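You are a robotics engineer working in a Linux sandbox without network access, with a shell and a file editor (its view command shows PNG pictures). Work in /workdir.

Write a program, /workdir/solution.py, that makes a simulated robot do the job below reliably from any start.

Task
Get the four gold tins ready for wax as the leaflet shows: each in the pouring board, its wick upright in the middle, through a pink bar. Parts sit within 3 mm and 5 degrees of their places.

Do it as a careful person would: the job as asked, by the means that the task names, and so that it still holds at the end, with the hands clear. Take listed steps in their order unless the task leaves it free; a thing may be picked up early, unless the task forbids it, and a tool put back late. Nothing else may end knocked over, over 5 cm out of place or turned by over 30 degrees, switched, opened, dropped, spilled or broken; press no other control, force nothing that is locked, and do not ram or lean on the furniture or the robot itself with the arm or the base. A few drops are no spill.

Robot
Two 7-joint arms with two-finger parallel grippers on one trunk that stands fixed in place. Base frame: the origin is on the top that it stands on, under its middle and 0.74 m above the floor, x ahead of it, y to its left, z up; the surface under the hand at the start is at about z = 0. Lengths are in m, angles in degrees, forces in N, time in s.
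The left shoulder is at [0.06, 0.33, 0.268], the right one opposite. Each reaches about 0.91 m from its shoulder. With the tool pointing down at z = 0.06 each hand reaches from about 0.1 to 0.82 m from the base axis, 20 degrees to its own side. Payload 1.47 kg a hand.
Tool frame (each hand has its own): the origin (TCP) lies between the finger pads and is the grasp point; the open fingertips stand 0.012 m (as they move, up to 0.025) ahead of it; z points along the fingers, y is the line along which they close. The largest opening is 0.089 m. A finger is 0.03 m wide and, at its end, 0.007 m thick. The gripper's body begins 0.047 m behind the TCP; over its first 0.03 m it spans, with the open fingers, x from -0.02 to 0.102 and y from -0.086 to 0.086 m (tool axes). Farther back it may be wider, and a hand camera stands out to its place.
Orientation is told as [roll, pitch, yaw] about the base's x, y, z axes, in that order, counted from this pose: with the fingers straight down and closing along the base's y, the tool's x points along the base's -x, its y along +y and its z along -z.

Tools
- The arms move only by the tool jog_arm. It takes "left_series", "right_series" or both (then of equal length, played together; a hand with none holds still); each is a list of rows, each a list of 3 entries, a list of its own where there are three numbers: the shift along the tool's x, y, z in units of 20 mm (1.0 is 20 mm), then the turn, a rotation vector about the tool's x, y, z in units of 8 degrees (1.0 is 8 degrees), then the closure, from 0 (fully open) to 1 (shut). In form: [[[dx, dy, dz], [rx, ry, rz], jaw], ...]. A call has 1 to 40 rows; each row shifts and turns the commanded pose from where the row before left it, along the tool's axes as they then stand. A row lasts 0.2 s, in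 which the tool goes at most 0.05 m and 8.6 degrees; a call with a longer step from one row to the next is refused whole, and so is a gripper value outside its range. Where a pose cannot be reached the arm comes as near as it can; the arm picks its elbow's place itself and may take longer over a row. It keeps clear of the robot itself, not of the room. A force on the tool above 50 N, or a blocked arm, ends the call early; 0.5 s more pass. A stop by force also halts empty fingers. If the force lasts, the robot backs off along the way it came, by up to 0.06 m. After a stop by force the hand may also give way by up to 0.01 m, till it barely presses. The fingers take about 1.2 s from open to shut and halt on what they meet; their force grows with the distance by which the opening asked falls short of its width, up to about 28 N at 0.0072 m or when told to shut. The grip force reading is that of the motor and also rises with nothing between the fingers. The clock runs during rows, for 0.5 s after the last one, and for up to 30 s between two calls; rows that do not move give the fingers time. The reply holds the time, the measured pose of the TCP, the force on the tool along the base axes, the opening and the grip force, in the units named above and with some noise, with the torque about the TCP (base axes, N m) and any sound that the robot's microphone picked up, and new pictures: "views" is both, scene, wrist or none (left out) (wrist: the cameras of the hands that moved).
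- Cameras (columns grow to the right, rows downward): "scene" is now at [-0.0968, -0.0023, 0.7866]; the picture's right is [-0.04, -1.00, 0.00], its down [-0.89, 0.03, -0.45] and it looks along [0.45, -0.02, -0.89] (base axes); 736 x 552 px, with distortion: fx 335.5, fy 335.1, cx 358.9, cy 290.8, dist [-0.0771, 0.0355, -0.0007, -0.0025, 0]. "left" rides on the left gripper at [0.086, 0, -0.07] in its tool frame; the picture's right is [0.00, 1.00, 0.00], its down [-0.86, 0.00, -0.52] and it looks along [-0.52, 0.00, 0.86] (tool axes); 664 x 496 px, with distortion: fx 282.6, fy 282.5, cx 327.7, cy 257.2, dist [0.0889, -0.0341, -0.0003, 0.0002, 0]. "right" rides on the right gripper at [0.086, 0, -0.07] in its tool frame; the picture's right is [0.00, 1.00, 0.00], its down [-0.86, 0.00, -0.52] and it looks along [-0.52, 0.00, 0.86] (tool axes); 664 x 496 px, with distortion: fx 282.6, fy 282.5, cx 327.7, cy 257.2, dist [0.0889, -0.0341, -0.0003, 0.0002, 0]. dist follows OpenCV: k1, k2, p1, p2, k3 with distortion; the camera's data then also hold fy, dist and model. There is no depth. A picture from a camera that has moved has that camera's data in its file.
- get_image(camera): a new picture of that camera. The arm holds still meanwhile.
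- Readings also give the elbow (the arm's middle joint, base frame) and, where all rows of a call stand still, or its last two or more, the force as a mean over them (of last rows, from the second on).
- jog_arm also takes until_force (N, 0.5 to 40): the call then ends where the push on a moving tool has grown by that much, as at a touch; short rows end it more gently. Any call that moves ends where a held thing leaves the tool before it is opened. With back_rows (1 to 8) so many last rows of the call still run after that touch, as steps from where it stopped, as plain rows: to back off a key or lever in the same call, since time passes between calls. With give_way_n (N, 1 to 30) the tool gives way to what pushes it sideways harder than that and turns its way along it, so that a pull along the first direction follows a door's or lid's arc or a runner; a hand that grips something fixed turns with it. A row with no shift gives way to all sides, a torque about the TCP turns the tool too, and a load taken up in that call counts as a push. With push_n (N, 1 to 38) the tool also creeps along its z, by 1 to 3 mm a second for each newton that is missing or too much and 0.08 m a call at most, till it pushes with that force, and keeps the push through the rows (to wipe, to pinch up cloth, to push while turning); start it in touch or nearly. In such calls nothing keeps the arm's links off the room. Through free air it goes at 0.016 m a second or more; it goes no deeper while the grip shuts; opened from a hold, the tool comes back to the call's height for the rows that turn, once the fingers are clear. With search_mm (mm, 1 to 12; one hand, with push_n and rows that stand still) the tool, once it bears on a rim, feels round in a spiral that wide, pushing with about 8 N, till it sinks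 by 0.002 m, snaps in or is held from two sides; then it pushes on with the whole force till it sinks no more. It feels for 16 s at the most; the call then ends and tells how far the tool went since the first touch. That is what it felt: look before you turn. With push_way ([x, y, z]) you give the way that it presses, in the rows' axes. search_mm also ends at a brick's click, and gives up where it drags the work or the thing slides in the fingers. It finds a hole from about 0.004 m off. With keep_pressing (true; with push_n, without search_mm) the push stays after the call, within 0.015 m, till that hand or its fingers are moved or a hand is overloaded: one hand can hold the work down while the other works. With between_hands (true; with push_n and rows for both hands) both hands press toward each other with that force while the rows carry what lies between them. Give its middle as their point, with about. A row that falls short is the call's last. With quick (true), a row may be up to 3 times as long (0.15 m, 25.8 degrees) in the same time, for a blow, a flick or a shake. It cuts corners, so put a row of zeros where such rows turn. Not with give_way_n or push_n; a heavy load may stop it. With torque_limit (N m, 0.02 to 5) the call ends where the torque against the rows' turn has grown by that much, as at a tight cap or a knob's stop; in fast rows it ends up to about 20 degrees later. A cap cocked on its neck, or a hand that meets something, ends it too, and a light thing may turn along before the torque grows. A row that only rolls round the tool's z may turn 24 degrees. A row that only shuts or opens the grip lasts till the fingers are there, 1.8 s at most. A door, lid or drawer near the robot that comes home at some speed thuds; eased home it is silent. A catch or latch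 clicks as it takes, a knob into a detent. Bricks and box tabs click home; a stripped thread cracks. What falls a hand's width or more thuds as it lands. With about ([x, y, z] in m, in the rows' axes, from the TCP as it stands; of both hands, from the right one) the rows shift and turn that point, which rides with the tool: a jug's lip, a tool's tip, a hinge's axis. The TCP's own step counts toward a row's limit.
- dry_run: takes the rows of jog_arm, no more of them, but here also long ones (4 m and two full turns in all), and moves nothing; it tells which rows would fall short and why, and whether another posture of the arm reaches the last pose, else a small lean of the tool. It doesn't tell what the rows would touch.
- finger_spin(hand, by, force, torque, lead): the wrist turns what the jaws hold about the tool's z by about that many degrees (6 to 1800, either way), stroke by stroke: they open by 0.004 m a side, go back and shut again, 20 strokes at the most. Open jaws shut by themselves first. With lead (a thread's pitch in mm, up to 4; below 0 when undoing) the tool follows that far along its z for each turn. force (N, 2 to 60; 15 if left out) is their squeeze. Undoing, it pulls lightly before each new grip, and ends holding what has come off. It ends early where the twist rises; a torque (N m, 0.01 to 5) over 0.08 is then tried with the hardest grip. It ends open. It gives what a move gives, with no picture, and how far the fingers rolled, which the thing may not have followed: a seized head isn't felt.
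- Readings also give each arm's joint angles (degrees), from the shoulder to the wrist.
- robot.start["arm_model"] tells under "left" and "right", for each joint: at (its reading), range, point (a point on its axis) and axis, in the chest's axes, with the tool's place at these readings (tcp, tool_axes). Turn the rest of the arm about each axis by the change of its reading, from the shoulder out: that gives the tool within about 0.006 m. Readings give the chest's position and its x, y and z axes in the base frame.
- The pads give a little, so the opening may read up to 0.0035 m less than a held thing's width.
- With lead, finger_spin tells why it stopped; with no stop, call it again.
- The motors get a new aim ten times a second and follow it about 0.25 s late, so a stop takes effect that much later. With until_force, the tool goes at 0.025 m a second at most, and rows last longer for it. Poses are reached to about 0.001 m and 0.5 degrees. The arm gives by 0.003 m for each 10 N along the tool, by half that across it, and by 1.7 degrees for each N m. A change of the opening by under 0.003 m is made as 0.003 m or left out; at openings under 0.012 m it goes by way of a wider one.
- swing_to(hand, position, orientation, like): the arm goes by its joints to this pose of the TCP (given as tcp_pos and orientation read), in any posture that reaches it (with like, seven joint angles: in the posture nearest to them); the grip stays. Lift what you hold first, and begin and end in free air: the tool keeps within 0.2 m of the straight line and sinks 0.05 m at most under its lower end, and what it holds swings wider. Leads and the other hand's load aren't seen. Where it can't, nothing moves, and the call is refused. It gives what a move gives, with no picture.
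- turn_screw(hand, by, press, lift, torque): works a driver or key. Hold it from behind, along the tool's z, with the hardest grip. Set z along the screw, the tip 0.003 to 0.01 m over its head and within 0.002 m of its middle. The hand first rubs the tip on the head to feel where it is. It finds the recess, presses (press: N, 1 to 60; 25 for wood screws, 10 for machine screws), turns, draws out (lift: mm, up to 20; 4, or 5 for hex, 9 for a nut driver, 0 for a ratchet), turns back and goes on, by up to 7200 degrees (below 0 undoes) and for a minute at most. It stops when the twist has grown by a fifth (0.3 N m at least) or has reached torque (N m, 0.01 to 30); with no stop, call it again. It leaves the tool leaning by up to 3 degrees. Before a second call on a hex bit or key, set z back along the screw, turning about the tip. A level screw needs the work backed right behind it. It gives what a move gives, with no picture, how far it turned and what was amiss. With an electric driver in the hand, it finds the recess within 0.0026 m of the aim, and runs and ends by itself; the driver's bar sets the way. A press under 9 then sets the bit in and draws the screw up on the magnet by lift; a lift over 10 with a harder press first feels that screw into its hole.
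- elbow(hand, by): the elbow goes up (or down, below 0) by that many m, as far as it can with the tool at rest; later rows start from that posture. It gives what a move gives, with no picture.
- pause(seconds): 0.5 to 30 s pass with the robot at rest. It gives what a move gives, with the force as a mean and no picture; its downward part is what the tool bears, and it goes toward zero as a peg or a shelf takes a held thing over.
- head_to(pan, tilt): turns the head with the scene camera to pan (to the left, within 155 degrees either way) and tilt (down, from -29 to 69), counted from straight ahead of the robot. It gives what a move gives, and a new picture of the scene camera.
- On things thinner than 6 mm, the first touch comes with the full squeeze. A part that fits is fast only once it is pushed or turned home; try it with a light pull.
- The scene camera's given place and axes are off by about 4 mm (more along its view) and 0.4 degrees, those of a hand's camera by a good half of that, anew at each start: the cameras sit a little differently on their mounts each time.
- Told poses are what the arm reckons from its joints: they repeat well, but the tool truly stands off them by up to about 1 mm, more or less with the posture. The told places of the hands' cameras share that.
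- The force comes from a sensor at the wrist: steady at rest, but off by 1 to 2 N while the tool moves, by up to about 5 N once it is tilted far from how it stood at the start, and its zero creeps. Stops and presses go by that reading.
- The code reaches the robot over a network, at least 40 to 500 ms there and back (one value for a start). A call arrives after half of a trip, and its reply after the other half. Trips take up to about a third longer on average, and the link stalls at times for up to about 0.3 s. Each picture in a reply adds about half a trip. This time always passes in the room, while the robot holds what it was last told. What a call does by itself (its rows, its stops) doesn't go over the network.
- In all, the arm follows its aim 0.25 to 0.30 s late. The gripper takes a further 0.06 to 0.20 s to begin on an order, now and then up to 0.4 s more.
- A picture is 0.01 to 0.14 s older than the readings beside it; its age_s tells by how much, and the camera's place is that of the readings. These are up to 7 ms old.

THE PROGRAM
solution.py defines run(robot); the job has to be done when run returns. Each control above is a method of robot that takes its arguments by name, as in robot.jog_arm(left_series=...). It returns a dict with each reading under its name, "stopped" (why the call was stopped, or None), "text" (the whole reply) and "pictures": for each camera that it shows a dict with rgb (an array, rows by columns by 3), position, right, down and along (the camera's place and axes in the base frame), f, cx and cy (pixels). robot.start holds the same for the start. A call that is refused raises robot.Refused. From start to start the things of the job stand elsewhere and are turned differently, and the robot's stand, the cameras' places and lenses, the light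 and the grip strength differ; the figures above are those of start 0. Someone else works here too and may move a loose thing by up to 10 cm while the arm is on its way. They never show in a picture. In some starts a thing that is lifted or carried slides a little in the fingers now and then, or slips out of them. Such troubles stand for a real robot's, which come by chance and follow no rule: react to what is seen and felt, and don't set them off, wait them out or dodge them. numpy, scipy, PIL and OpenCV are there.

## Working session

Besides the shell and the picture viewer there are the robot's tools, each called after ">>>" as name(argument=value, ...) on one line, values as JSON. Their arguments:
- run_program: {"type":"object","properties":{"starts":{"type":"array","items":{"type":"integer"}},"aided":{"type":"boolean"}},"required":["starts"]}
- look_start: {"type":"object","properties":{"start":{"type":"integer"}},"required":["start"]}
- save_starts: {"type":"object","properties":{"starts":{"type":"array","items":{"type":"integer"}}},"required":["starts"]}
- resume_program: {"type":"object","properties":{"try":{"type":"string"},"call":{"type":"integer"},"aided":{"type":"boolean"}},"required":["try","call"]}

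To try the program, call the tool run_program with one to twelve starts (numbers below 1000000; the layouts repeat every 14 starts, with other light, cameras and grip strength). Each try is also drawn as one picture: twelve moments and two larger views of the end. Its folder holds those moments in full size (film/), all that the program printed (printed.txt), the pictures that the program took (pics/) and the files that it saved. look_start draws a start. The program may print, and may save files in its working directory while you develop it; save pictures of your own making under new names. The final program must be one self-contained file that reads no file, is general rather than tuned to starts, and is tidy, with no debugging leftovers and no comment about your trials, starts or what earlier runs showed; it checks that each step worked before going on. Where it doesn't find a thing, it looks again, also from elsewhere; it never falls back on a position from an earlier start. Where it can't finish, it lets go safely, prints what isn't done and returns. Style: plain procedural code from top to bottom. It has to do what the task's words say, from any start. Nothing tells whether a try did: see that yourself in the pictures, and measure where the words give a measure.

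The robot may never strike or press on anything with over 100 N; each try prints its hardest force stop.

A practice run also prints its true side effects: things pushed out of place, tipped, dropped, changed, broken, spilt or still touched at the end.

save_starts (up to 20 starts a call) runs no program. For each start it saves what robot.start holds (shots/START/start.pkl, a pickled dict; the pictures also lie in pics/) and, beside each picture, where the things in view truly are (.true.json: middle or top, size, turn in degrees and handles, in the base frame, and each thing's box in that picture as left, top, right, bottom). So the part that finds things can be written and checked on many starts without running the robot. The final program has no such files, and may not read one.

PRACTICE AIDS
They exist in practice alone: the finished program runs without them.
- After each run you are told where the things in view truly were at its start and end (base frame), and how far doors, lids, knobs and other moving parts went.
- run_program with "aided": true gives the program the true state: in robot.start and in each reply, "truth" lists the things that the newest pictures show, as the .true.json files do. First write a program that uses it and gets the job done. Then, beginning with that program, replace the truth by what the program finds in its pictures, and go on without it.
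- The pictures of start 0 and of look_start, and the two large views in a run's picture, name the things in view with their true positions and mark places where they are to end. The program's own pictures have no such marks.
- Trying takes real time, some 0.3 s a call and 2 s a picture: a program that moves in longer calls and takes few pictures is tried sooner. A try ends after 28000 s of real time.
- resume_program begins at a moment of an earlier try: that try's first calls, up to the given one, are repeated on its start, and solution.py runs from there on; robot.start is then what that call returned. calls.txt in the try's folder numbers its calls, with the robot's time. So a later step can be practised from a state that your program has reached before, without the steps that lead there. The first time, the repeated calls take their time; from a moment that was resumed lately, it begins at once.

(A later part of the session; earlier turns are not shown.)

```bash
cd /workdir; cat dev/p2_vision.py dev/p2b_find.py
```

```text
# ---------------------------------------------------------------- pictures

CAMERA_MOUNT = frame([0.086, 0, -0.07], Rotation.from_euler("YZ", [-31.2, 90], degrees=True).as_matrix())


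def view_of(camera, picture):
    """A picture with its camera's pose, its colour maps and the pixels that the hand hides."""
    rgb = cv2.GaussianBlur(picture["rgb"].astype(np.float32), (0, 0), 0.7)
    logs = np.log(cv2.GaussianBlur(rgb, (0, 0), 0.6) + 6)
    behind = np.log(cv2.medianBlur(rgb.astype(np.uint8), 25).astype(np.float32) + 6)
    light, warm, tone = np.log(rgb.mean(2) + 6), logs[..., 0] - logs[..., 2], logs @ np.float32([-1, 2, -1])
    view = {"dist": picture["dist"], "focus": np.array([picture["f"], picture["fy"]]),
            "middle": np.array([picture["cx"], picture["cy"]]), "hidden": np.zeros(light.shape, np.float32),
            "rgb": rgb, "colour": logs / 0.3, "dark": -light / 0.2, "warm": warm / 0.2, "cool": -warm / 0.2,
            "pale": (light - 0.5 * warm) / 0.2, "thin": np.linalg.norm(logs - behind, axis=2) / 0.25,
            "gold": np.clip((tone - 0.2) / 0.22, 0, 1), "pink": np.clip((-tone - 0.25) / 0.4, 0, 1)}
    view["streak"] = 1.5 * ridges(view, 15)
    if camera == "scene":
        axes = np.array([picture["right"], picture["down"], picture["along"]], float).T
        view["pose"] = frame(picture["position"], Rotation.from_matrix(axes).as_matrix())
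        return view
    view["tool"], width = measured(camera), opening(camera)
    view["pose"] = view["tool"] @ state["mount"][camera]
    boxes = [lattice(*(np.linspace(low, high, 4) for low, high in box.T)) for box in hand_boxes(width, width)[:4]]
    return masked(view, [(view["tool"], mirrored(boxes, 1))], 3)


def ridges(view, width):
    """By how much each pixel is paler or cooler than its surroundings, in strips narrower than this."""
    disc = cv2.getStructuringElement(cv2.MORPH_ELLIPSE, (width, width))
    pale, cool = (cv2.morphologyEx(view[key], cv2.MORPH_TOPHAT, disc) for key in ("pale", "cool"))
    return np.maximum(pale, 0.7 * cool)


def look(camera):
    return view_of(camera, state["robot"].get_image(camera=camera)["pictures"][camera])


def project(view, points):
    local = (points - view["pose"][:3, 3]) @ view["pose"][:3, :3]
    flat = local[..., :2] / np.maximum(local[..., 2:], 0.01)
    x, y = np.clip(flat[..., 0], -1.6, 1.6), np.clip(flat[..., 1], -1.6, 1.6)
    k1, k2, p1, p2, k3 = view["dist"]
    r2 = np.minimum(x * x + y * y, 2.4)
    bend = np.stack([2 * p1 * x * y + p2 * (r2 + 2 * x * x), p1 * (r2 + 2 * y * y) + 2 * p2 * x * y], -1)
    return (flat * (1 + r2 * (k1 + r2 * (k2 + r2 * k3)))[..., None] + bend) * view["focus"] + view["middle"]


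def sight_lines(view, pixels):
    """The directions in which the camera sees these pixels."""
    lens = np.array([[view["focus"][0], 0, view["middle"][0]], [0, view["focus"][1], view["middle"][1]], [0, 0, 1]])
    flat = cv2.undistortPoints(pixels.reshape(-1, 1, 2).astype(float), lens, np.array(view["dist"], float))[:, 0]
    return (np.c_[flat, np.ones(len(flat))] @ view["pose"][:3, :3].T).reshape(*pixels.shape[:-1], 3)


def sample(image, pixels, outside=0.0):
    spots = np.clip(pixels, -9, 2000).astype(np.float32)
    return np.concatenate([cv2.remap(image, spots[first:first + 30000], None, cv2.INTER_LINEAR, borderValue=outside)
                           for first in range(0, len(spots), 30000)])


def masked(view, bodies, margin):
    """The view with the pixels hidden that these (pose, convex solids) cover, and a margin round them."""
    image = view["hidden"].copy()
    for pose, solids in bodies:
        for solid in solids:
            points = place(pose, solid)
            if np.max((points - view["pose"][:3, 3]) @ view["pose"][:3, 2]) > 0.02:
                hull = cv2.convexHull(np.clip(project(view, points), -3000, 3000).round().astype(np.int32))
                cv2.fillConvexPoly(image, hull, 1.0)
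                cv2.polylines(image, [hull], True, 1.0, 2 * margin)
    return {**view, "hidden": image}


def unmasked(view):
    return {**view, "hidden": 0 * view["hidden"]}


def behind_tins(view, points):
    """Which of these points the wall of a standing tin hides from the camera."""
    camera, hidden = view["pose"][:3, 3], np.zeros(points.shape[:-1], bool)
    for tin in [thing["pose"] for thing in state["things"] if thing["kind"] == "tin" and thing["pose"][2, 2] > 0.9]:
        top = place(tin, UP * HEIGHT["tin"])
        near = points[..., :2] - top[:2]
        run = (camera - points)[..., :2] * np.clip((top[2] - points[..., 2:]) / (camera[2] - points[..., 2:] + 1e-9), 0, 1)
        share = np.clip(-(near * run).sum(-1) / ((run * run).sum(-1) + 1e-12), 0, 1)
        least, *ends = (np.linalg.norm(near + run * s, axis=-1) for s in (share[..., None], 0, 1))
        hidden |= (least < TIN_RADIUS - 0.0005) & (np.maximum(*ends) > TIN_RADIUS - 0.0025) & (points[..., 2] < top[2] - 0.008)
    return hidden


def outline(view, pose, solids):
    """Points (in the part's frame) on the outline of these convex solids, with their outward normals in the picture."""
    points, normals, hulls = [], [], []
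    for solid in solids:
        pixels = project(view, place(pose, solid)).astype(np.float32)
        order = cv2.convexHull(pixels, returnPoints=False)[:, 0]
        closed = np.r_[order, order[0]]
        sides = np.diff(pixels[closed], axis=0)
        run = np.r_[0, np.cumsum(np.linalg.norm(sides, axis=1))]
        count = int(np.clip(run[-1] / 3, 8, 120))
        stops = (np.arange(count) + 0.5) * run[-1] / count
        points.append(np.stack([np.interp(stops, run, column) for column in solid[closed].T], 1))
        normals.append(unit(sides[np.clip(np.searchsorted(run, stops) - 1, 0, len(sides) - 1)][:, ::-1] * [1, -1]))
        hulls.append(pixels[order])
    owner = np.repeat(np.arange(len(solids)), [len(part) for part in points])
    points, normals = np.vstack(points), np.vstack(normals)
    beyond = project(view, place(pose, points)) + normals
    keep = np.ones(len(points), bool)
    for index, hull in enumerate(hulls):
        sides, arms = np.roll(hull, -1, 0) - hull, beyond[:, None] - hull
        keep &= (owner == index) | (sides[:, 0] * arms[..., 1] < sides[:, 1] * arms[..., 0]).any(1)
    return points[keep], normals[keep]


def find_edges(view, pose, solids, feature, reach):
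    """Look across the outline for where the feature falls off. Rows: point, normal, found pixel, strength, clear."""
    points, normals = outline(view, pose, solids)
    pixels = project(view, place(pose, points))
    steps = np.arange(-reach - 2, reach + 2.1, 0.5)
    across = pixels[:, None] + normals[:, None] * steps[:, None]
    profile, colours = sample(view[feature], across), sample(view["rgb"], across)
    clear = sample(view["hidden"], across, 1.0) == 0
    clear = clear[:, :-8] & clear[:, 8:] & clear[:, 4:-4]
    if feature != "gold":
        clear &= ~behind_tins(view, place(pose, points))[:, None]
    fall = profile[:, :-8] - profile[:, 8:]
    fall = np.clip(np.linalg.norm(fall, axis=2) if fall.ndim == 3 else fall, 0, 1) * clear
    slope = np.linalg.norm(colours[:, 5:-3] - colours[:, 3:-5], axis=2)
    score = fall * np.sqrt(slope)
    best = np.clip(np.argmax(score * np.exp(-0.7 * (steps[4:-4] / reach) ** 2), 1), 1, score.shape[1] - 2)
    rows = np.arange(len(points))
    before, peak, after = (score[rows, best + k] for k in (-1, 0, 1))
    offset = steps[4:-4][best] + 0.5 * np.clip(0.5 * (after - before) / np.maximum(2 * peak - before - after, 1e-6), -1, 1)
    strength = np.clip(2 * fall[rows, best] - 0.4, 0, 1)
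    return np.c_[points, normals, pixels + normals * offset[:, None], strength, clear[:, clear.shape[1] // 2]]


def edge_misses(view, pose, edges):
    return ((project(view, place(pose, edges[:, :3])) - edges[:, 5:7]) * edges[:, 3:5]).sum(1)


def adjust(arrange, count, shapes, reaches):
    """Fit `count` numbers, each about 1 at most, so that the shapes meet their edges in the pictures.

    arrange(numbers) gives a (view, pose) for each picture. Returns the numbers and, for each
    shape, how many outline points there are, how many are in clear view and how many lie on an edge."""
    numbers = np.zeros(count)
    for reach in reaches:
        found = [[find_edges(view, pose, solids, feature, reach) for feature, solids in shapes]
                 for view, pose in arrange(numbers)]
        edges = [np.vstack(parts) for parts in found]
        strength = np.concatenate([rows[:, 7] for rows in edges])

        def misses(trial):
            return np.concatenate([edge_misses(view, pose, rows) for (view, pose), rows in zip(arrange(trial), edges)])

        miss = misses(numbers)
        slopes = np.stack([(misses(numbers + 0.01 * nudge) - miss) / 0.01 for nudge in np.eye(count)], 1)
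        step = np.zeros(count)
        for width in (1.0, 0.5, 0.3, 0.2):
            weight = 0.3 * strength / (1 + ((miss + slopes @ step) / max(0.7, width * reach)) ** 2) ** 2
            weighted = slopes.T * weight
            step = -np.linalg.solve(weighted @ slopes + np.eye(count), weighted @ miss + numbers)
        numbers = numbers + step
    tally = np.zeros((len(shapes), 3))
    for (view, pose), parts in zip(arrange(numbers), found):
        for index, rows in enumerate(parts):
            met = rows[:, 7] * np.exp(-0.5 * (edge_misses(view, pose, rows) / 1.0) ** 2)
            tally[index] += len(rows), rows[:, 8].sum(), (met * rows[:, 8]).sum()
    return numbers, tally


# ---------------------------------------------------------------- finding things in pictures

CELL = 0.002
TABLE = lattice(np.arange(280) * CELL + 0.06, np.arange(-0.68, 0.68, CELL), [0.0]).reshape(280, -1, 3)
COLOUR = {"tin": "gold", "bar": "pink"}
NEEDED_MATCH = {"tin": 0.5, "wick": 0.45, "bar": 0.62}
COARSE, FINE = (12, 8, 5, 3, 2), (6, 4, 2, 2)


def calibrate(hand, view):
    """Find how the hand's camera sits on its mount, from the open fingers in its picture."""
    tool = view["tool"]
    fingers = masked(unmasked(view), [(tool, FINGER_LINKS)], 6)

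    def mount(numbers):
        return nudged(CAMERA_MOUNT, CAMERA_MOUNT[:3, 3], numbers * [0.003, 0.003, 0.003, 0.25, 0.25, 0.25])

    numbers, tally = adjust(lambda numbers: [({**fingers, "pose": tool @ mount(numbers)}, tool)],
                            6, [("dark", FINGERS)], (20, 14) + COARSE)
    state["mount"][hand] = mount(numbers)
    view["pose"] = tool @ state["mount"][hand]
    return tally[0, 2] > 0.7 * tally[0, 1]


def fit(views, shapes, pose, pivot, play, reaches, axes=np.eye(3)):
    """Shift and turn a thing, by about `play` (m, degrees) along and about these axes, onto its edges in the pictures."""

    def moved(numbers):
        change = numbers * play
        return nudged(pose, pivot, np.r_[axes @ change[:3], axes @ change[3:]])

    numbers, tally = adjust(lambda numbers: [(view, moved(numbers)) for view in views], 6, shapes, reaches)
    total, clear, met = tally.sum(0)
    return {"pose": moved(numbers), "seen": clear / total, "match": met / max(clear, 1), "strain": np.abs(numbers).max(),
            "matches": tally[:, 2] / np.maximum(tally[:, 1], 1)}


def shapes_of(kind, pose, views):
    """The outlines that show a part, each with the colour map that falls off across it."""
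    if kind == "bar":
        return [("pink", SOLIDS["bar"])]
    if kind == "wick":
        return [("thin" if pose[2, 2] > 0.3 else "streak", [STEM]), ("colour", [TAB])]
    mouth = place(pose, UP * HEIGHT["tin"])
    facing = min(unit(view["pose"][:3, 3] - mouth) @ pose[:3, 2] for view in views) > 0.25
    return [("dark", [MOUTH])] * int(facing) + [("gold", SOLIDS["tin"])] * int(not facing or pose[2, 2] < 0.7)


def fit_part(views, kind, pose, reaches=COARSE, play=None):
    if play is None:
        standing = kind == "wick" and pose[2, 2] > 0.99
        play = [0.008, 0.008, 0.0015, 1.5, 1.5, 1] if standing else [0.008, 0.008, 0.004, 6, 6, 15]
    found = fit(views, shapes_of(kind, pose, views), pose, middle_of(kind, pose), play, reaches)
    good = found["seen"] > 0.4 and found["match"] > NEEDED_MATCH[kind] and found["strain"] < 4
    if kind == "tin":
        inside = place(found["pose"], ring(0.02, 0.03, 12))[None]
        good = good and max(sample(view["gold"], project(view, inside)).mean() for view in views) > 0.35
    return {**found, "kind": kind, "good": good}


def bodies_of(things, kinds=KINDS, but=None):
    return [(thing["pose"], SOLIDS[thing["kind"]]) for thing in things if thing["kind"] in kinds and thing is not but]


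def from_above(views, key, points):
    """A map of the table: the least of the pictures' values at these points, and in how many pictures they show."""
    values, count = np.full(points.shape[:2], np.inf, np.float32), np.zeros(points.shape[:2], int)
    for view in views:
        pixels = project(view, points)
        clear = sample(view["hidden"], pixels, 1.0) == 0
        if key == "pink":
            clear &= ~behind_tins(view, points)
        values, count = np.where(clear, np.minimum(values, sample(view[key], pixels)), values), count + clear
    count *= (room_gap(points) > 0) & (body_gap(points) > -0.005)
    return np.where(count > 0, values, 0), count


def oblong_scores(plan, half_length, half_width, border, yaws):
    """For each yaw and each cell of a map: its mean inside an oblong there, less its mean on a border round it."""
    size = int(np.hypot(half_length + border, half_width + border) / CELL)
    cells = lattice(np.arange(-size, size + 1), np.arange(-size, size + 1), [0]).reshape(2 * size + 1, -1, 3) * CELL
    scores = []
    for yaw in yaws:
        out = (np.abs(cells @ spin(yaw))[..., :2] - [half_length, half_width]).max(-1)
        inside, around = out <= 0, (out > 0.002) & (out <= border)
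        scores.append(cv2.filter2D(plan, -1, inside / inside.sum() - around / around.sum(), borderType=cv2.BORDER_CONSTANT))
    return np.array(scores)


def find_slab(view, name, side=0):
    """The pose of the board, warmer in colour than the table, or of a cooler mat on that side (1 left, -1 right), or None."""
    length, width, height = SLABS[name]
    feature, yaws = ("warm", range(-42, 48, 6)) if name == "board" else ("cool", range(-90, 90, 9))
    plan, count = from_above([view], feature, TABLE + UP * height)
    clear = (count > 0) & (TABLE[..., 1] * side >= 0)
    best = 0.8, None
    for level in np.linspace(*np.percentile(plan[clear], [35, 97]), 7)[1:-1] if clear.any() else []:
        scores = oblong_scores(np.clip(3 * (plan - level), -1, 1) * clear, length, width, 0.016, yaws)
        turned, row, column = np.unravel_index(scores.argmax(), scores.shape)
        if scores.max() > best[0]:
            best = scores.max(), frame(TABLE[row, column], spin(yaws[turned]))
    if best[1] is None:
        return None
    found = fit([view], [(feature, SOLIDS[name])], best[1], best[1][:3, 3], [0.01, 0.01, 0, 0, 0, 5], COARSE)
    return found["pose"] if found["match"] > 0.3 else None


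def find_leaflet(view):
    """The pose of the leaflet's foot, which the hands have to keep off, or None."""
    along, up = np.linspace(-1, 1, 24) * LEAFLET_HALF, np.linspace(0.01, 0.25, 12)
    edge = np.vstack([lattice([0], along, [0.002]), *([LEAFLET_SLOPE, 0, 1] * up[:, None] + [0, y, 0] for y in along[[0, -1]])])
    inward = np.vstack([np.tile([0.45, 0, 0.89], (24, 1)), np.tile([0, 1, 0], (12, 1)), np.tile([0, -1, 0], (12, 1))]) * 0.005
    feet = lattice(np.arange(0.36, 0.62, 0.004), np.arange(-0.30, 0.20, 0.005), [0])
    scores = []
    for yaw in range(-12, 13, 2):
        inner, outer = (sample(view["pale"], project(view, feet[:, None] + (edge + s * inward) @ spin(yaw).T)) for s in (1, -1))
        score = np.clip(inner - outer, -0.5, 1).mean(1)
        scores.append((score.max(), yaw, *feet[score.argmax()]))
    score, yaw, *foot = max(scores)
    return frame(foot, spin(yaw)) if score > 0.3 else None


def overlaps(part, things):
    """Whether one of these things already is about where this part is."""
    room = {"tin": 0.04, "wick": 0.015, "bar": 0.011}[part["kind"]]
    middle = middle_of(part["kind"], part["pose"])
    return any(np.linalg.norm(middle_of(thing["kind"], thing["pose"]) - middle) < room
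               for thing in things if thing["kind"] == part["kind"])


def best_fit(views, kind, poses, known, least=0.0):
    """As a list of one or none, the best of the good fits from these poses that isn't one of the known things."""
    fits = [fit_part(views, kind, pose) for pose in poses]
    fits = [part for part in fits if part["good"] and part["match"] > least and not overlaps(part, known)]
    return sorted(fits, key=lambda part: 0.04 * part["strain"] - part["match"])[:1]


def level_guesses(kind, spot, yaw):
    """Groups of poses in which a tin or a bar may rest at this spot, the likelier first, each with the match that it needs."""
    if kind == "bar":
        return [([resting("bar", spin(yaw) @ turn([np.radians(roll), 0, 0]), spot) for roll in (0, 90, 180, -90)], 0.7)]
    levels = [spot[2]] + [SEATED_Z["tin"]] * int(spot[2] > SEATED_Z["tin"])
    turns = [turn([np.pi, 0, 0])] + [spin(yaw) @ turn([np.pi / 2, 0, 0]) for yaw in range(0, 360, 30)]
    return [([frame(np.r_[spot[:2], z]) for z in levels], 0.5), ([resting("tin", axes, spot) for axes in turns], 0.7)]


def find_level(views, kind, known):
    """Tins or bars, other than the known things, that rest on the table, a mat or the board."""
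    base = TABLE + UP * ground(TABLE)[..., None]
    level, size, yaws = (0.030, (0.020, 0.020, 0.014), [0]) if kind == "tin" else (0.010, (0.034, 0.006, 0.012), range(0, 180, 10))
    found, untried = [], np.ones(TABLE.shape[:2], bool)
    for _ in range(8):
        rest = [masked(view, bodies_of(known + found, [kind]), 2) for view in views]
        plan, count = from_above(rest, COLOUR[kind], base + UP * level)
        scores = (oblong_scores(plan, *size, yaws) + cv2.blur(plan, (5, 5))) * untried * (count > 1)
        if scores.max() < 1.0:
            break
        turned, row, column = np.unravel_index(scores.argmax(), scores.shape)
        untried &= np.linalg.norm(base - base[row, column], axis=2) > 0.025
        found += next(filter(None, (best_fit(rest, kind, poses, known + found, least)
                                    for poses, least in level_guesses(kind, base[row, column], yaws[turned]))), [])
    return found


def find_slanted(views, kind, known):
    """A tin or a bar, other than the known things, at any slant and height: the largest lump of its colour."""
    views = [masked(view, bodies_of(known, [kind]) + [(state["leaflet"], [SHEET])], 2) for view in views]
    cells = np.concatenate([TABLE[::2, ::2] + UP * z for z in np.arange(0.004, 0.1, 0.004)])
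    cells = cells[sum(sample(view[COLOUR[kind]] - view["hidden"], project(view, cells)) > 0.5 for view in views) > 1]
    if len(cells) < 30:
        return []
    colour, count = from_above(views, COLOUR[kind], cells[:, None])
    lump = cells[((colour > 0.5) & (count > 1))[:, 0]]
    if len(lump) < 30:
        return []
    lump = lump[max(cKDTree(lump).query_ball_point(lump[::len(lump) // 30], 0.045), key=len)]
    middle = lump.mean(0)
    if kind == "tin":
        axes = np.vstack([ring(np.sin(tilt), np.cos(tilt), 8) for tilt in np.radians([20, 50, 90, 130, 160])])
        poses = [frame(middle, turn(lean_to(axis))) for axis in axes]
    else:
        length = np.linalg.svd(lump - middle, full_matrices=False)[2][0]
        poses = [frame(middle + shift * length, turn(lean_to(length)) @ spin(roll) @ turn([0, np.pi / 2, 0]))
                 for roll in range(0, 360, 45) for shift in (-0.01, 0, 0.01)]
    return best_fit(views, kind, [pose @ frame(-UP * HEIGHT[kind] / 2) for pose in poses], known)


def stem_scores(views, feet, axes):
    """How well a pale streak shows along each of these stems, and ends with it, in all the pictures."""
    lengths = np.r_[np.linspace(0.012, 0.064, 12), 0.068, 0.071, [HEIGHT["wick"]] * 3, 0, 0]
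    beyond = np.r_[[0] * 14, 1, 1.8, 2.6, -4, -5][:, None]
    points, scores, weights = feet[:, None] + axes[:, None] * lengths[:, None], [], []
    for view in views:
        pixels = project(view, points)
        run = pixels[:, 13:14] - pixels[:, :1]
        half = STEM_RADIUS * view["focus"][0] / np.linalg.norm(points - view["pose"][:3, 3], axis=2, keepdims=True) + 2
        pixels, across = pixels + unit(run) * half * beyond, unit(run[..., ::-1] * [1, -1]) * half
        pale, cool, dark = (np.array([sample(view[key], pixels + side * across) for side in (0, 1, -1)]) for key in ("pale", "cool", "dark"))
        streak = np.max([pale[0] - pale[1:].max(0), 0.7 * (cool[0] - cool[1:].max(0)), dark[1:].min(0) - dark[0],
                         (dark[0] - dark[1:].max(0)) * (axes[:, 2:] > 0.99)], 0)
        clear = (sample(view["hidden"], pixels, 1.0) == 0) & ~behind_tins(view, points)
        streak = np.sqrt(np.clip(streak, 0, 1)) * clear * (1 - sample(view["gold"], pixels))
        shown = clear[:, :14].mean(1)
        score = streak[:, :14].mean(1) / np.maximum(shown, 0.1) - 0.4 * streak[:, 14:17].mean(1) - 0.2 * streak[:, 17:].mean(1)
        scores.append(np.log(np.maximum(score, 0.02)))
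        weights.append(np.minimum(shown * np.linalg.norm(run[:, 0], axis=1) / 30, 1) ** 2)
    doubt = np.maximum(1.7 - np.sum(weights, 0), 0)
    return np.exp((np.sum(np.multiply(scores, weights), 0) + doubt * np.log(0.25)) / (np.sum(weights, 0) + doubt))


def streaks(view):
    """The lines of sight to both ends of the pale streaks in a picture."""
    marks = (ridges(view, 9) > 0.4) & (view["hidden"] == 0) & (view["gold"] < 0.5)
    lines = cv2.HoughLinesP(marks.astype(np.uint8), 1, np.pi / 180, 14, minLineLength=16, maxLineGap=3)
    ends = sight_lines(view, np.zeros((1, 2, 2)) if lines is None else lines.reshape(-1, 2, 2))
    spots = view["pose"][:3, 3] + ends[:, 0] * (view["pose"][2, 3] - 0.03) / np.maximum(-ends[:, 0, 2:], 0.01)
    return ends[(room_gap(spots) > -0.03) & (np.linalg.norm(spots - view["pose"][:3, 3], axis=1) < 0.45)]


def rods(views, segments):
    """The middles and axes of the rods in the room where a segment of one picture meets a segment of another."""
    found = []
    for (first, rays), (second, others) in permutations(zip(views, segments), 2):
        normals = np.cross(others[:, 0], others[:, 1])
        ranges = normals @ (second["pose"] - first["pose"])[:3, 3] / (rays @ normals.T + 1e-12)
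        found.append((first["pose"][:3, 3] + ranges[..., None] * rays[:, :, None]).swapaxes(1, 2).reshape(-1, 2, 3))
    ends = np.vstack(found)
    ends = ends[(np.abs(ends[..., 2] - 0.045) < 0.055).all(1) & (np.linalg.norm(ends[:, 0] - ends[:, 1], axis=1) < 0.09)]
    return ends.mean(1), unit(ends[:, 0] - ends[:, 1])


def tab_gap(feet, axes):
    """How far the tabs of such wicks would be off the table, the mat, the board or the floor of a tin."""
    lowest = feet - TAB_RADIUS * (UP - axes * axes[:, 2:])
    floor = ground(lowest)
    for tin in things_of("tin"):
        inside = np.linalg.norm((feet - tin["pose"][:3, 3])[:, :2], axis=1) < TIN_RADIUS
        floor[inside] = tin["pose"][2, 3] + SEATED_Z["wick"] - SEATED_Z["tin"]
    return np.abs(lowest[:, 2] - floor)


def wick_guesses(views):
    """Feet and axes of wicks that might stand, lean or lie where the pictures show thin things."""
    base = TABLE + UP * ground(TABLE)[..., None]
    thin = np.max([from_above(views, "thin", base + UP * level)[0] for level in (0.0, 0.02, 0.05)], 0)
    spots = base[(thin > 0.3) & (np.linalg.norm(base - views[0]["pose"][:3, 3], axis=2) < 0.45)]
    middles, axes = rods(views, [streaks(view) for view in views])
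    middles, axes = np.vstack([middles, middles]), np.vstack([axes, -axes])
    feet = (middles[:, None] - axes[:, None] * np.linspace(0.005, 0.065, 21)[:, None]).reshape(-1, 3)
    axes = np.repeat(axes, 21, 0)
    rests = (tab_gap(feet, axes) < 0.005) & (axes[:, 2] > -0.45)
    return np.vstack([UP, spots, feet[rests]]), np.vstack([UP, spots * 0 + UP, axes[rests]])


def find_wicks(views, kind, known):
    """Wicks in these pictures other than the known things, the likeliest first."""
    views = [masked(view, bodies_of(known, ["wick", "bar"]) + [(state["leaflet"], [SHEET])], 3) for view in views]
    feet, axes = wick_guesses(views)
    scores, found = stem_scores(views, feet, axes), []
    for _ in range(20):
        best = scores.argmax()
        if scores[best] < 0.25:
            break
        part = fit_part(views, kind, frame(feet[best], turn(lean_to(axes[best]))), (4, 3, 2, 2))
        foot, axis = part["pose"][None, :3, 3], part["pose"][None, :3, 2]
        part["worth"] = (stem_scores(views, foot, axis) * part["matches"].mean() / np.hypot(1, tab_gap(foot, axis) / 0.008)
                         * (1.75 if axis[0, 2] > 0.996 else 1))[0]
        scores[(np.linalg.norm(feet - feet[best], axis=1) < 0.008) & (axes @ axes[best] > 0.96)] = 0
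        found += [part] * int(part["good"] and part["worth"] > 0.5)
    kept = []
    for part in sorted(found, key=lambda part: -part["worth"]):
        kept += [part] * int(not overlaps(part, known + kept))
    return kept
```

```bash
cd /workdir; cat dev/p3_plan.py
```

```text
# ---------------------------------------------------------------- planning grips and ways

HOVER, OVER = 0.05, 0.058
LEANS = (0, 10, -10, 20, -20, 30, -30, 38, -38, 45, -45, 52, -52, 60, -60)


def hand_shape(narrow, wide, spacing=0.05):
    """The boxes round the hand, points on its fingers, and points on all the rest of it."""
    boxes = hand_boxes(narrow, wide)
    fills = [lattice(*(np.linspace(low, high, int((high - low) / spacing) + 2) for low, high in box.T)) for box in boxes]
    return boxes, np.vstack(mirrored(fills[:1], 1)), np.vstack(mirrored(fills[1:], 1))


def obstacles(spot, but=None, reach=0.25):
    """Points on the board's edge and on the known things round this spot."""
    cloud = np.vstack([place(state["slabs"]["board"], BOARD_EDGE)]
                      + [place(thing["pose"], CLOUD[thing["kind"]]) for thing in state["things"] if thing is not but])
    return cloud[np.linalg.norm(cloud[:, :2] - spot[:2], axis=1) < reach]


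def cloud_gap(pose, boxes, cloud):
    """The least distance, up to 0.05, between the hand at this pose and a cloud of points."""
    local = (cloud - pose[:3, 3]) @ pose[:3, :3]
    local[:, 1] = np.abs(local[:, 1])
    local = local[(local[:, 1] < 0.11) & (local[:, 2] < 0.06)]
    outside = np.maximum(np.maximum(boxes[:, None, 0] - local, local - boxes[:, None, 1]), 0)
    return float(np.sqrt((outside ** 2).sum(-1).min(initial=0.05 ** 2)))


def pose_cost(hand, pose, shape, cloud):
    """How awkward this tool pose is; infinite where the arm can't take it or the hand would touch something."""
    tilt = tilt_of(-pose[:3, 2])
    if tilt > 62:
        return np.inf
    reach, twist = wrist_reach(hand, pose), tool_angles(hand, pose)[2]
    if not (0.12 < reach < 0.67 and 18 < twist < 342):
        return np.inf
    fingers, body = place(pose, shape[1]), place(pose, shape[2])
    points = np.vstack([fingers, body])
    room, own, low = room_gap(points).min(), body_gap(points).min(), (body[:, 2] - ground(body, 0.012)).min()
    if room < 0.008 or own < 0 or low < 0.004 or (fingers[:, 2] - ground(fingers, 0.002)).min() < 0.0009:
        return np.inf
    gap = cloud_gap(pose, shape[0], cloud)
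    if gap < 0.0001:
        return np.inf
    return (2 * np.hypot(1, tilt / 10) - 2 + 12 * max(0, 1 - gap / 0.008) ** 2 + max(0, 1 - gap / 0.03)
            + 4 * max(0, 1 - room / 0.04) ** 2 + 8 * max(0, 1 - own / 0.04) ** 2 + 2 * max(0, 1 - low / 0.02)
            + (max(0, 0.185 - reach, reach - 0.62) / 0.018) ** 2 + (max(0, abs(twist - 180) - 125) / 25) ** 2)


def bar_pinches():
    """A bar is pinched by its ends, across its boss, by one of its arms or, where room is short, from corner to corner."""
    middle, body = UP * HEIGHT["bar"] / 2, np.linspace(FOOT_HEIGHT, HEIGHT["bar"], 10)
    end = lattice([0], np.linspace(-BAR_SIDE, BAR_SIDE, 5), np.linspace(0.001, HEIGHT["bar"] - 0.001, 5))
    lengthwise, crosswise = ring(1, 0, 4)[::2], ring(1, 0, 4)[1::2]
    found = [(axis, 2 * BAR_HALF, wide, middle, 0.004, aside, end, cost + 500 * abs(aside))
             for axis in lengthwise for aside in (0, 0.011, -0.011) for wide, cost in ((OPEN, 0), (0.080, 4))]
    found += [(axis, 2 * BOSS_RADIUS, 0.032, middle, 0.0, 0, lattice([0], [0], body), 2) for axis in crosswise]
    for x in (-0.044, -0.036, -0.026, 0.026, 0.036, 0.044):
        arm = middle + lattice(np.sign(x) * np.linspace(0.024, BAR_HALF, 5), *[np.linspace(-0.005, 0.005, 3)] * 2)
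        found += [(axis, 2 * BAR_SIDE, 0.021, middle + [x, 0, 0], 0.004, 0, arm, 9) for axis in (*crosswise, UP, -UP)]
    skews = [turn(np.radians(skew) * about) for skew in (-22, -12, 12, 22) for about in np.eye(3)[1:]]
    return found + [(skew @ axis, 2 * BAR_HALF, 0.080, middle, 0.004, 0, end, 20) for axis in lengthwise for skew in skews]


def pinches(kind, pose):
    """Ways to pinch a part: closing axis, width, opening, aim point, reach past and beside it, where the pads bear, cost."""
    if kind == "bar":
        return bar_pinches()
    standing = abs(pose[2, 2]) > 0.5
    axes = ring(1, 0, 24) if abs(pose[2, 2]) > 0.94 else unit(np.cross([UP, -UP], pose[2, :3]))
    if kind == "tin":
        width, openings, past, span = 2 * TIN_RADIUS, (0.078, 0.066), 0.014, 0.009
        heights = [0.021 if not standing else 0.033 if pose[2, 2] > 0 else 0.009]
    else:
        width, openings, past, span = 2 * STEM_RADIUS, (0.022, 0.013) + (0.008,) * (not standing), 0.011, 0.008
        heights = [0.062] if standing else [0.023, 0.032, 0.041, 0.052, 0.063, 0.072, 0.081]
    found = [(axis, width, wide, UP * z, past, 0, lattice([0], [0], min(z, 0.065) + np.linspace(-span, span, 12)), 3 * rank)
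             for axis in axes for z in heights for rank, wide in enumerate(openings)]
    if kind == "wick" and not standing:
        found += [(axis, TAB_THICKNESS, 0.010, UP * 0, -0.004, aside, ring(0.009, 0, 24), 4 + 300 * abs(aside))
                  for axis in (UP, -UP) for aside in (0, 0.008, -0.008)]
    return found


def sunk_by(tool, width, wide):
    """How far the tool has to rise for its fingertips to stay just clear of the ground."""
    corners = place(tool, lattice([-0.015, 0.015], np.array([-wide - 0.018, -width, width, wide + 0.018]) / 2, [fingertip(width)]))
    return max(0, (ground(corners, 0.002) + 0.0014 - corners[:, 2]).max())


def catches_tab(tool, pose):
    """Whether fingers that shut on a wick's stem might meet the rim of its tab, which would buckle."""
    rim = place(np.linalg.inv(tool) @ pose, TAB)
    return ((np.abs(rim[:, 0]) < 0.021) & (rim[:, 2] < fingertip(0) + 0.005)).any()


def grips(kind, pose, leans):
    """Tool poses round a part that lies at this pose. Near the ground, leaning fingers take it with their low corner."""
    found = []
    for axis, width, wide, point, past, beside, bearing, cost in pinches(kind, pose):
        closing, tip = pose[:3, :3] @ axis, fingertip(width)
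        for lean in leans * int(abs(closing[2]) < 0.5):
            along = turn(closing * np.radians(lean)) @ unit(closing * closing[2] - UP)
            across = np.cross(closing, along)
            middle = frame(place(pose, point) + along * (past - tip) + across * beside, np.c_[across, closing, along])
            for aside in (0.011, 0.0) if lean and not beside and sunk_by(middle, width, wide) > 0.002 else (0.0,):
                tool = shifted(middle, np.r_[aside * across[2] * unit(across[:2]), 0])
                tool[2, 3] += sunk_by(tool, width, wide)
                pads = place(np.linalg.inv(tool) @ pose, bearing)
                share = np.mean((np.abs(pads[:, 0]) < 0.015) & (pads[:, 2] < tip))
                if share >= 0.28 and not (width == 2 * STEM_RADIUS and catches_tab(tool, pose)):
                    found.append({"tool": tool, "width": width, "wide": wide, "axis": axis, "lean": lean,
                                  "cost": cost + 4 * (1 - share), "held": np.linalg.inv(tool) @ pose})
    return found


def usable_grips(hand, kind, pose, cloud, leans=LEANS):
    """The grips that this hand can take, the best first."""
    found, shapes = grips(kind, pose, leans), {}
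    for grip in found:
        size = grip["width"], grip["wide"]
        shapes[size] = shapes.get(size) or hand_shape(*size)
        grip["cost"] += pose_cost(hand, grip["tool"], shapes[size], cloud)
    return sorted((grip for grip in found if np.isfinite(grip["cost"])), key=lambda grip: grip["cost"])


def seat(kind, station):
    """Where a part belongs. A tin has some play in its pocket, so its wick and its bar go between the middles of the two."""
    pose = state["slabs"]["board"] @ frame([*POCKETS[station], SEATED_Z[kind]], spin(90))
    tin = seated_at("tin", station)
    if kind != "tin" and tin is not None:
        pose[:2, 3] = (pose[:2, 3] + place(tin["pose"], UP * HEIGHT["tin"])[:2]) / 2
    return pose


def seated_at(kind, station):
    return next((thing for thing in state["things"] if thing["kind"] == kind and thing["station"] == station), None)


def seat_goals(kind, station):
    return [seat(kind, station) @ frame(axes=spin(yaw)) for yaw in range(0, 360, 180 if kind == "bar" else 15)]


def free_spot(hand, part):
    """A level place with room round it, near this part, to stand it on."""
    side = np.sign(SHOULDER[hand][1])
    spots = lattice(np.arange(0.24, 0.37, 0.02), side * np.arange(-0.05, 0.56, 0.02), [0.0])
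    under = ground(spots[:, None] + np.vstack([ring(0.05, 0, 12), ring(0.0, 0, 1)]))
    spots[:, 2] = under[:, -1]
    room = np.minimum(cdist(spots[:, :2], obstacles(spots[0], part, np.inf)[:, :2]).min(1), room_gap(spots))
    cost = (np.linalg.norm(spots - part["pose"][:3, 3], axis=1) + 6 * np.maximum(0, 0.13 - room) + 2 * np.abs(spots[:, 0] - 0.31)
            + (np.ptp(under, axis=1) > 0) + (spots[:, 2] > 0.01) + 0.1 * (spots[:, 2] == 0)
            + sum(0.15 * (np.linalg.norm(spots - tool[:3, 3], axis=1) < 0.05) for tool in state["tried"]))
    return spots[cost.argmin()]


def rest_goals(hand, kind, grip, spot, cloud):
    """Poses in which to set a part down for a better grip, each with a cost: upright, else on its side, else upside down.

    Let go with a slight lean, it settles by itself."""
    back = -grip["held"][2, :3]
    side = np.eye(3)[1] if kind == "bar" else np.cross(grip["axis"], UP) if abs(grip["axis"][2]) < 0.5 else back
    ups = [up for up in (UP, side, -side, -UP)[:4 if kind == "bar" else 3] if up @ back > 0.25 and abs(up @ grip["axis"]) < 0.5]
    goals = []
    for up, lean in [(up, lean) for up in ups[:2] for lean in (0, 15)]:
        upset = turn(-lean_to(turn(unit(np.cross(up, back)) * np.radians(lean)) @ up))
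        for yaw in range(0, 360, 20):
            axes = spin(yaw - heading(upset[:, 2]) * (up[2] < 0.5)) @ upset
            goal, lying = resting(kind, axes, spot), abs(up[2]) < 0.5
            if lying and yaw not in state["regrips"]:
                after = usable_grips(hand, kind, resting(kind, spin(yaw + 90) @ turn([np.pi / 2, 0, 0]), spot), cloud, (45, -45))
                state["regrips"][yaw] = min((other["cost"] for other in after if other["held"][2, 2] < -0.6), default=np.inf)
            fall = sunk_by(goal @ np.linalg.inv(grip["held"]), grip["width"], release_opening(grip))
            cost = 40 * (1 - up[2]) + lean / 3 + fall / 0.001 + (state["regrips"][yaw] if lying else 0)
            goals += [(shifted(goal, UP * fall), cost)] * int(fall < 0.012)
    return goals


def release_opening(grip):
    return min(OPEN, grip["width"] + 0.011)


def best_goal(hand, grip, goals, cloud):
    """Of these goals and their costs, the one to which the part, held like this, is brought with the least trouble."""
    shape, back = hand_shape(grip["width"], release_opening(grip)), np.linalg.inv(grip["held"])
    twist = tool_angles(hand, grip["tool"])[2]
    costs = [extra + pose_cost(hand, goal @ back, shape, cloud) + abs(tool_angles(hand, goal @ back)[2] - twist) / 200
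             for goal, extra in goals]
    return (min(costs), goals[int(np.argmin(costs))][0]) if goals else (np.inf, None)


def plans(hand, part, station):
    """Grips on this part with where each brings it, the best first: to its seat, or with no station to a free spot."""
    kind, pose = part["kind"], part["pose"]
    picks = usable_grips(hand, kind, pose, obstacles(pose[:3, 3], part))
    for grip in picks:
        repeats = sum(distance(grip["tool"], tool) < 0.012 and angle_between(grip["tool"], tool) < 25 for tool in state["tried"])
        grip["cost"] += angle_between(grip["tool"], state["aim"][hand]) / 120 + 8 * repeats
    picks.sort(key=lambda grip: grip["cost"])
    picks = [grip for lean in LEANS for grip in [grip for grip in picks if grip["lean"] == lean][:3]]
    spot = free_spot(hand, part) if station is None else seat(kind, station)[:3, 3]
    cloud, state["regrips"] = obstacles(spot, part), {}
    for grip in picks:
        goals = rest_goals(hand, kind, grip, spot, cloud) if station is None else [(goal, 0) for goal in seat_goals(kind, station)]
        cost, goal = best_goal(hand, grip, goals, cloud)
        grip.update({"cost": grip["cost"] + cost, "put cost": cost, "goal": goal, "station": station, "hand": hand, "kind": kind})
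    return sorted((grip for grip in picks if np.isfinite(grip["cost"])), key=lambda grip: grip["cost"])


def way(hand, start, goal, grip=None, but=None):
    """Poses from start to goal: up, across and down, over what stands between and off the leaflet and the robot."""
    width = OPEN if grip is None else grip["width"]
    points = np.vstack(hand_shape(width, width, 0.025)[1:])
    if grip is not None:
        points = np.vstack([points, place(grip["held"], CLOUD[grip["kind"]])])
    across = [start] + route(hand, start, goal)
    heights = []
    for index, pose in enumerate(across):
        pose = across[index] = shifted(pose, UP * max(0, TRAVEL_Z - pose[2, 3]) * (grip is None))
        for _ in range(50 if 0 < index < len(across) - 1 else 0):
            if room_gap(place(pose, points)).min() < 0.02:
                pose[0, 3] -= 0.004
            elif wrist_reach(hand, pose) < 0.17 or body_gap(place(pose, points)).min() < 0.02:
                pose[:2, 3] += 0.004 * unit(pose[:2, 3] - SHOULDER[hand][:2])
            else:
                break
        placed, cloud = place(pose, points), obstacles(pose[:3, 3], but)
        tops = np.where(cdist(placed[:, :2], cloud[:, :2]) < 0.02, cloud[:, 2], 0).max(1, initial=0)
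        needed = pose[2, 3] + (np.maximum(tops, ground(placed, 0.02)) + 0.018 - placed[:, 2]).max()
        heights.append(max(needed, pose[2, 3]) if grip is None or index in (0, len(across) - 1) else needed)
    heights = maximum_filter1d(heights, 3)
    heights = np.minimum(np.maximum.accumulate(heights), np.maximum.accumulate(heights[::-1])[::-1])
    poses = [start]
    for pose in [shifted(pose, UP * (height - pose[2, 3])) for pose, height in zip(across, heights)] + [goal]:
        if not np.allclose(poses[-1], pose, atol=1e-4):
            poses += line(poses[-1], pose, 0.04 if grip is None else 0.02)
    return poses[1:] or [goal]


def travel(hand, goal, grip=None):
    return follow(hand, way(hand, state["aim"][hand], goal, grip))


def view_poses(hand, spot, yaw, reach, slant):
    """Tool poses, the best first, from which the camera sees this spot from so far off and at about this yaw and slant."""
    shape, cloud, found = hand_shape(OPEN, OPEN), obstacles(spot), []
    for turned in (0, 20, -20, 40, -40, 65, -65, 90, -90):
        for more in (0, -8, 10, 20):
            angle = np.radians(slant + more)
            tool = tool_at(0, 0, 0, yaw + turned, spin(yaw + turned) @ [0, -max(0, angle - np.radians(28)), 0])
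            camera = spot + reach * spin(yaw + turned) @ [-np.sin(angle), 0, np.cos(angle)]
            tool[:3, 3] = camera - place(tool, CAMERA_MOUNT[:3, 3])
            tool[2, 3] = max(tool[2, 3], 0.13)
            found.append((pose_cost(hand, tool, shape, cloud) + abs(turned) / 15 + abs(more) / 4, tool))
    return [tool for cost, tool in sorted(found, key=lambda pair: pair[0]) if np.isfinite(cost)]
```

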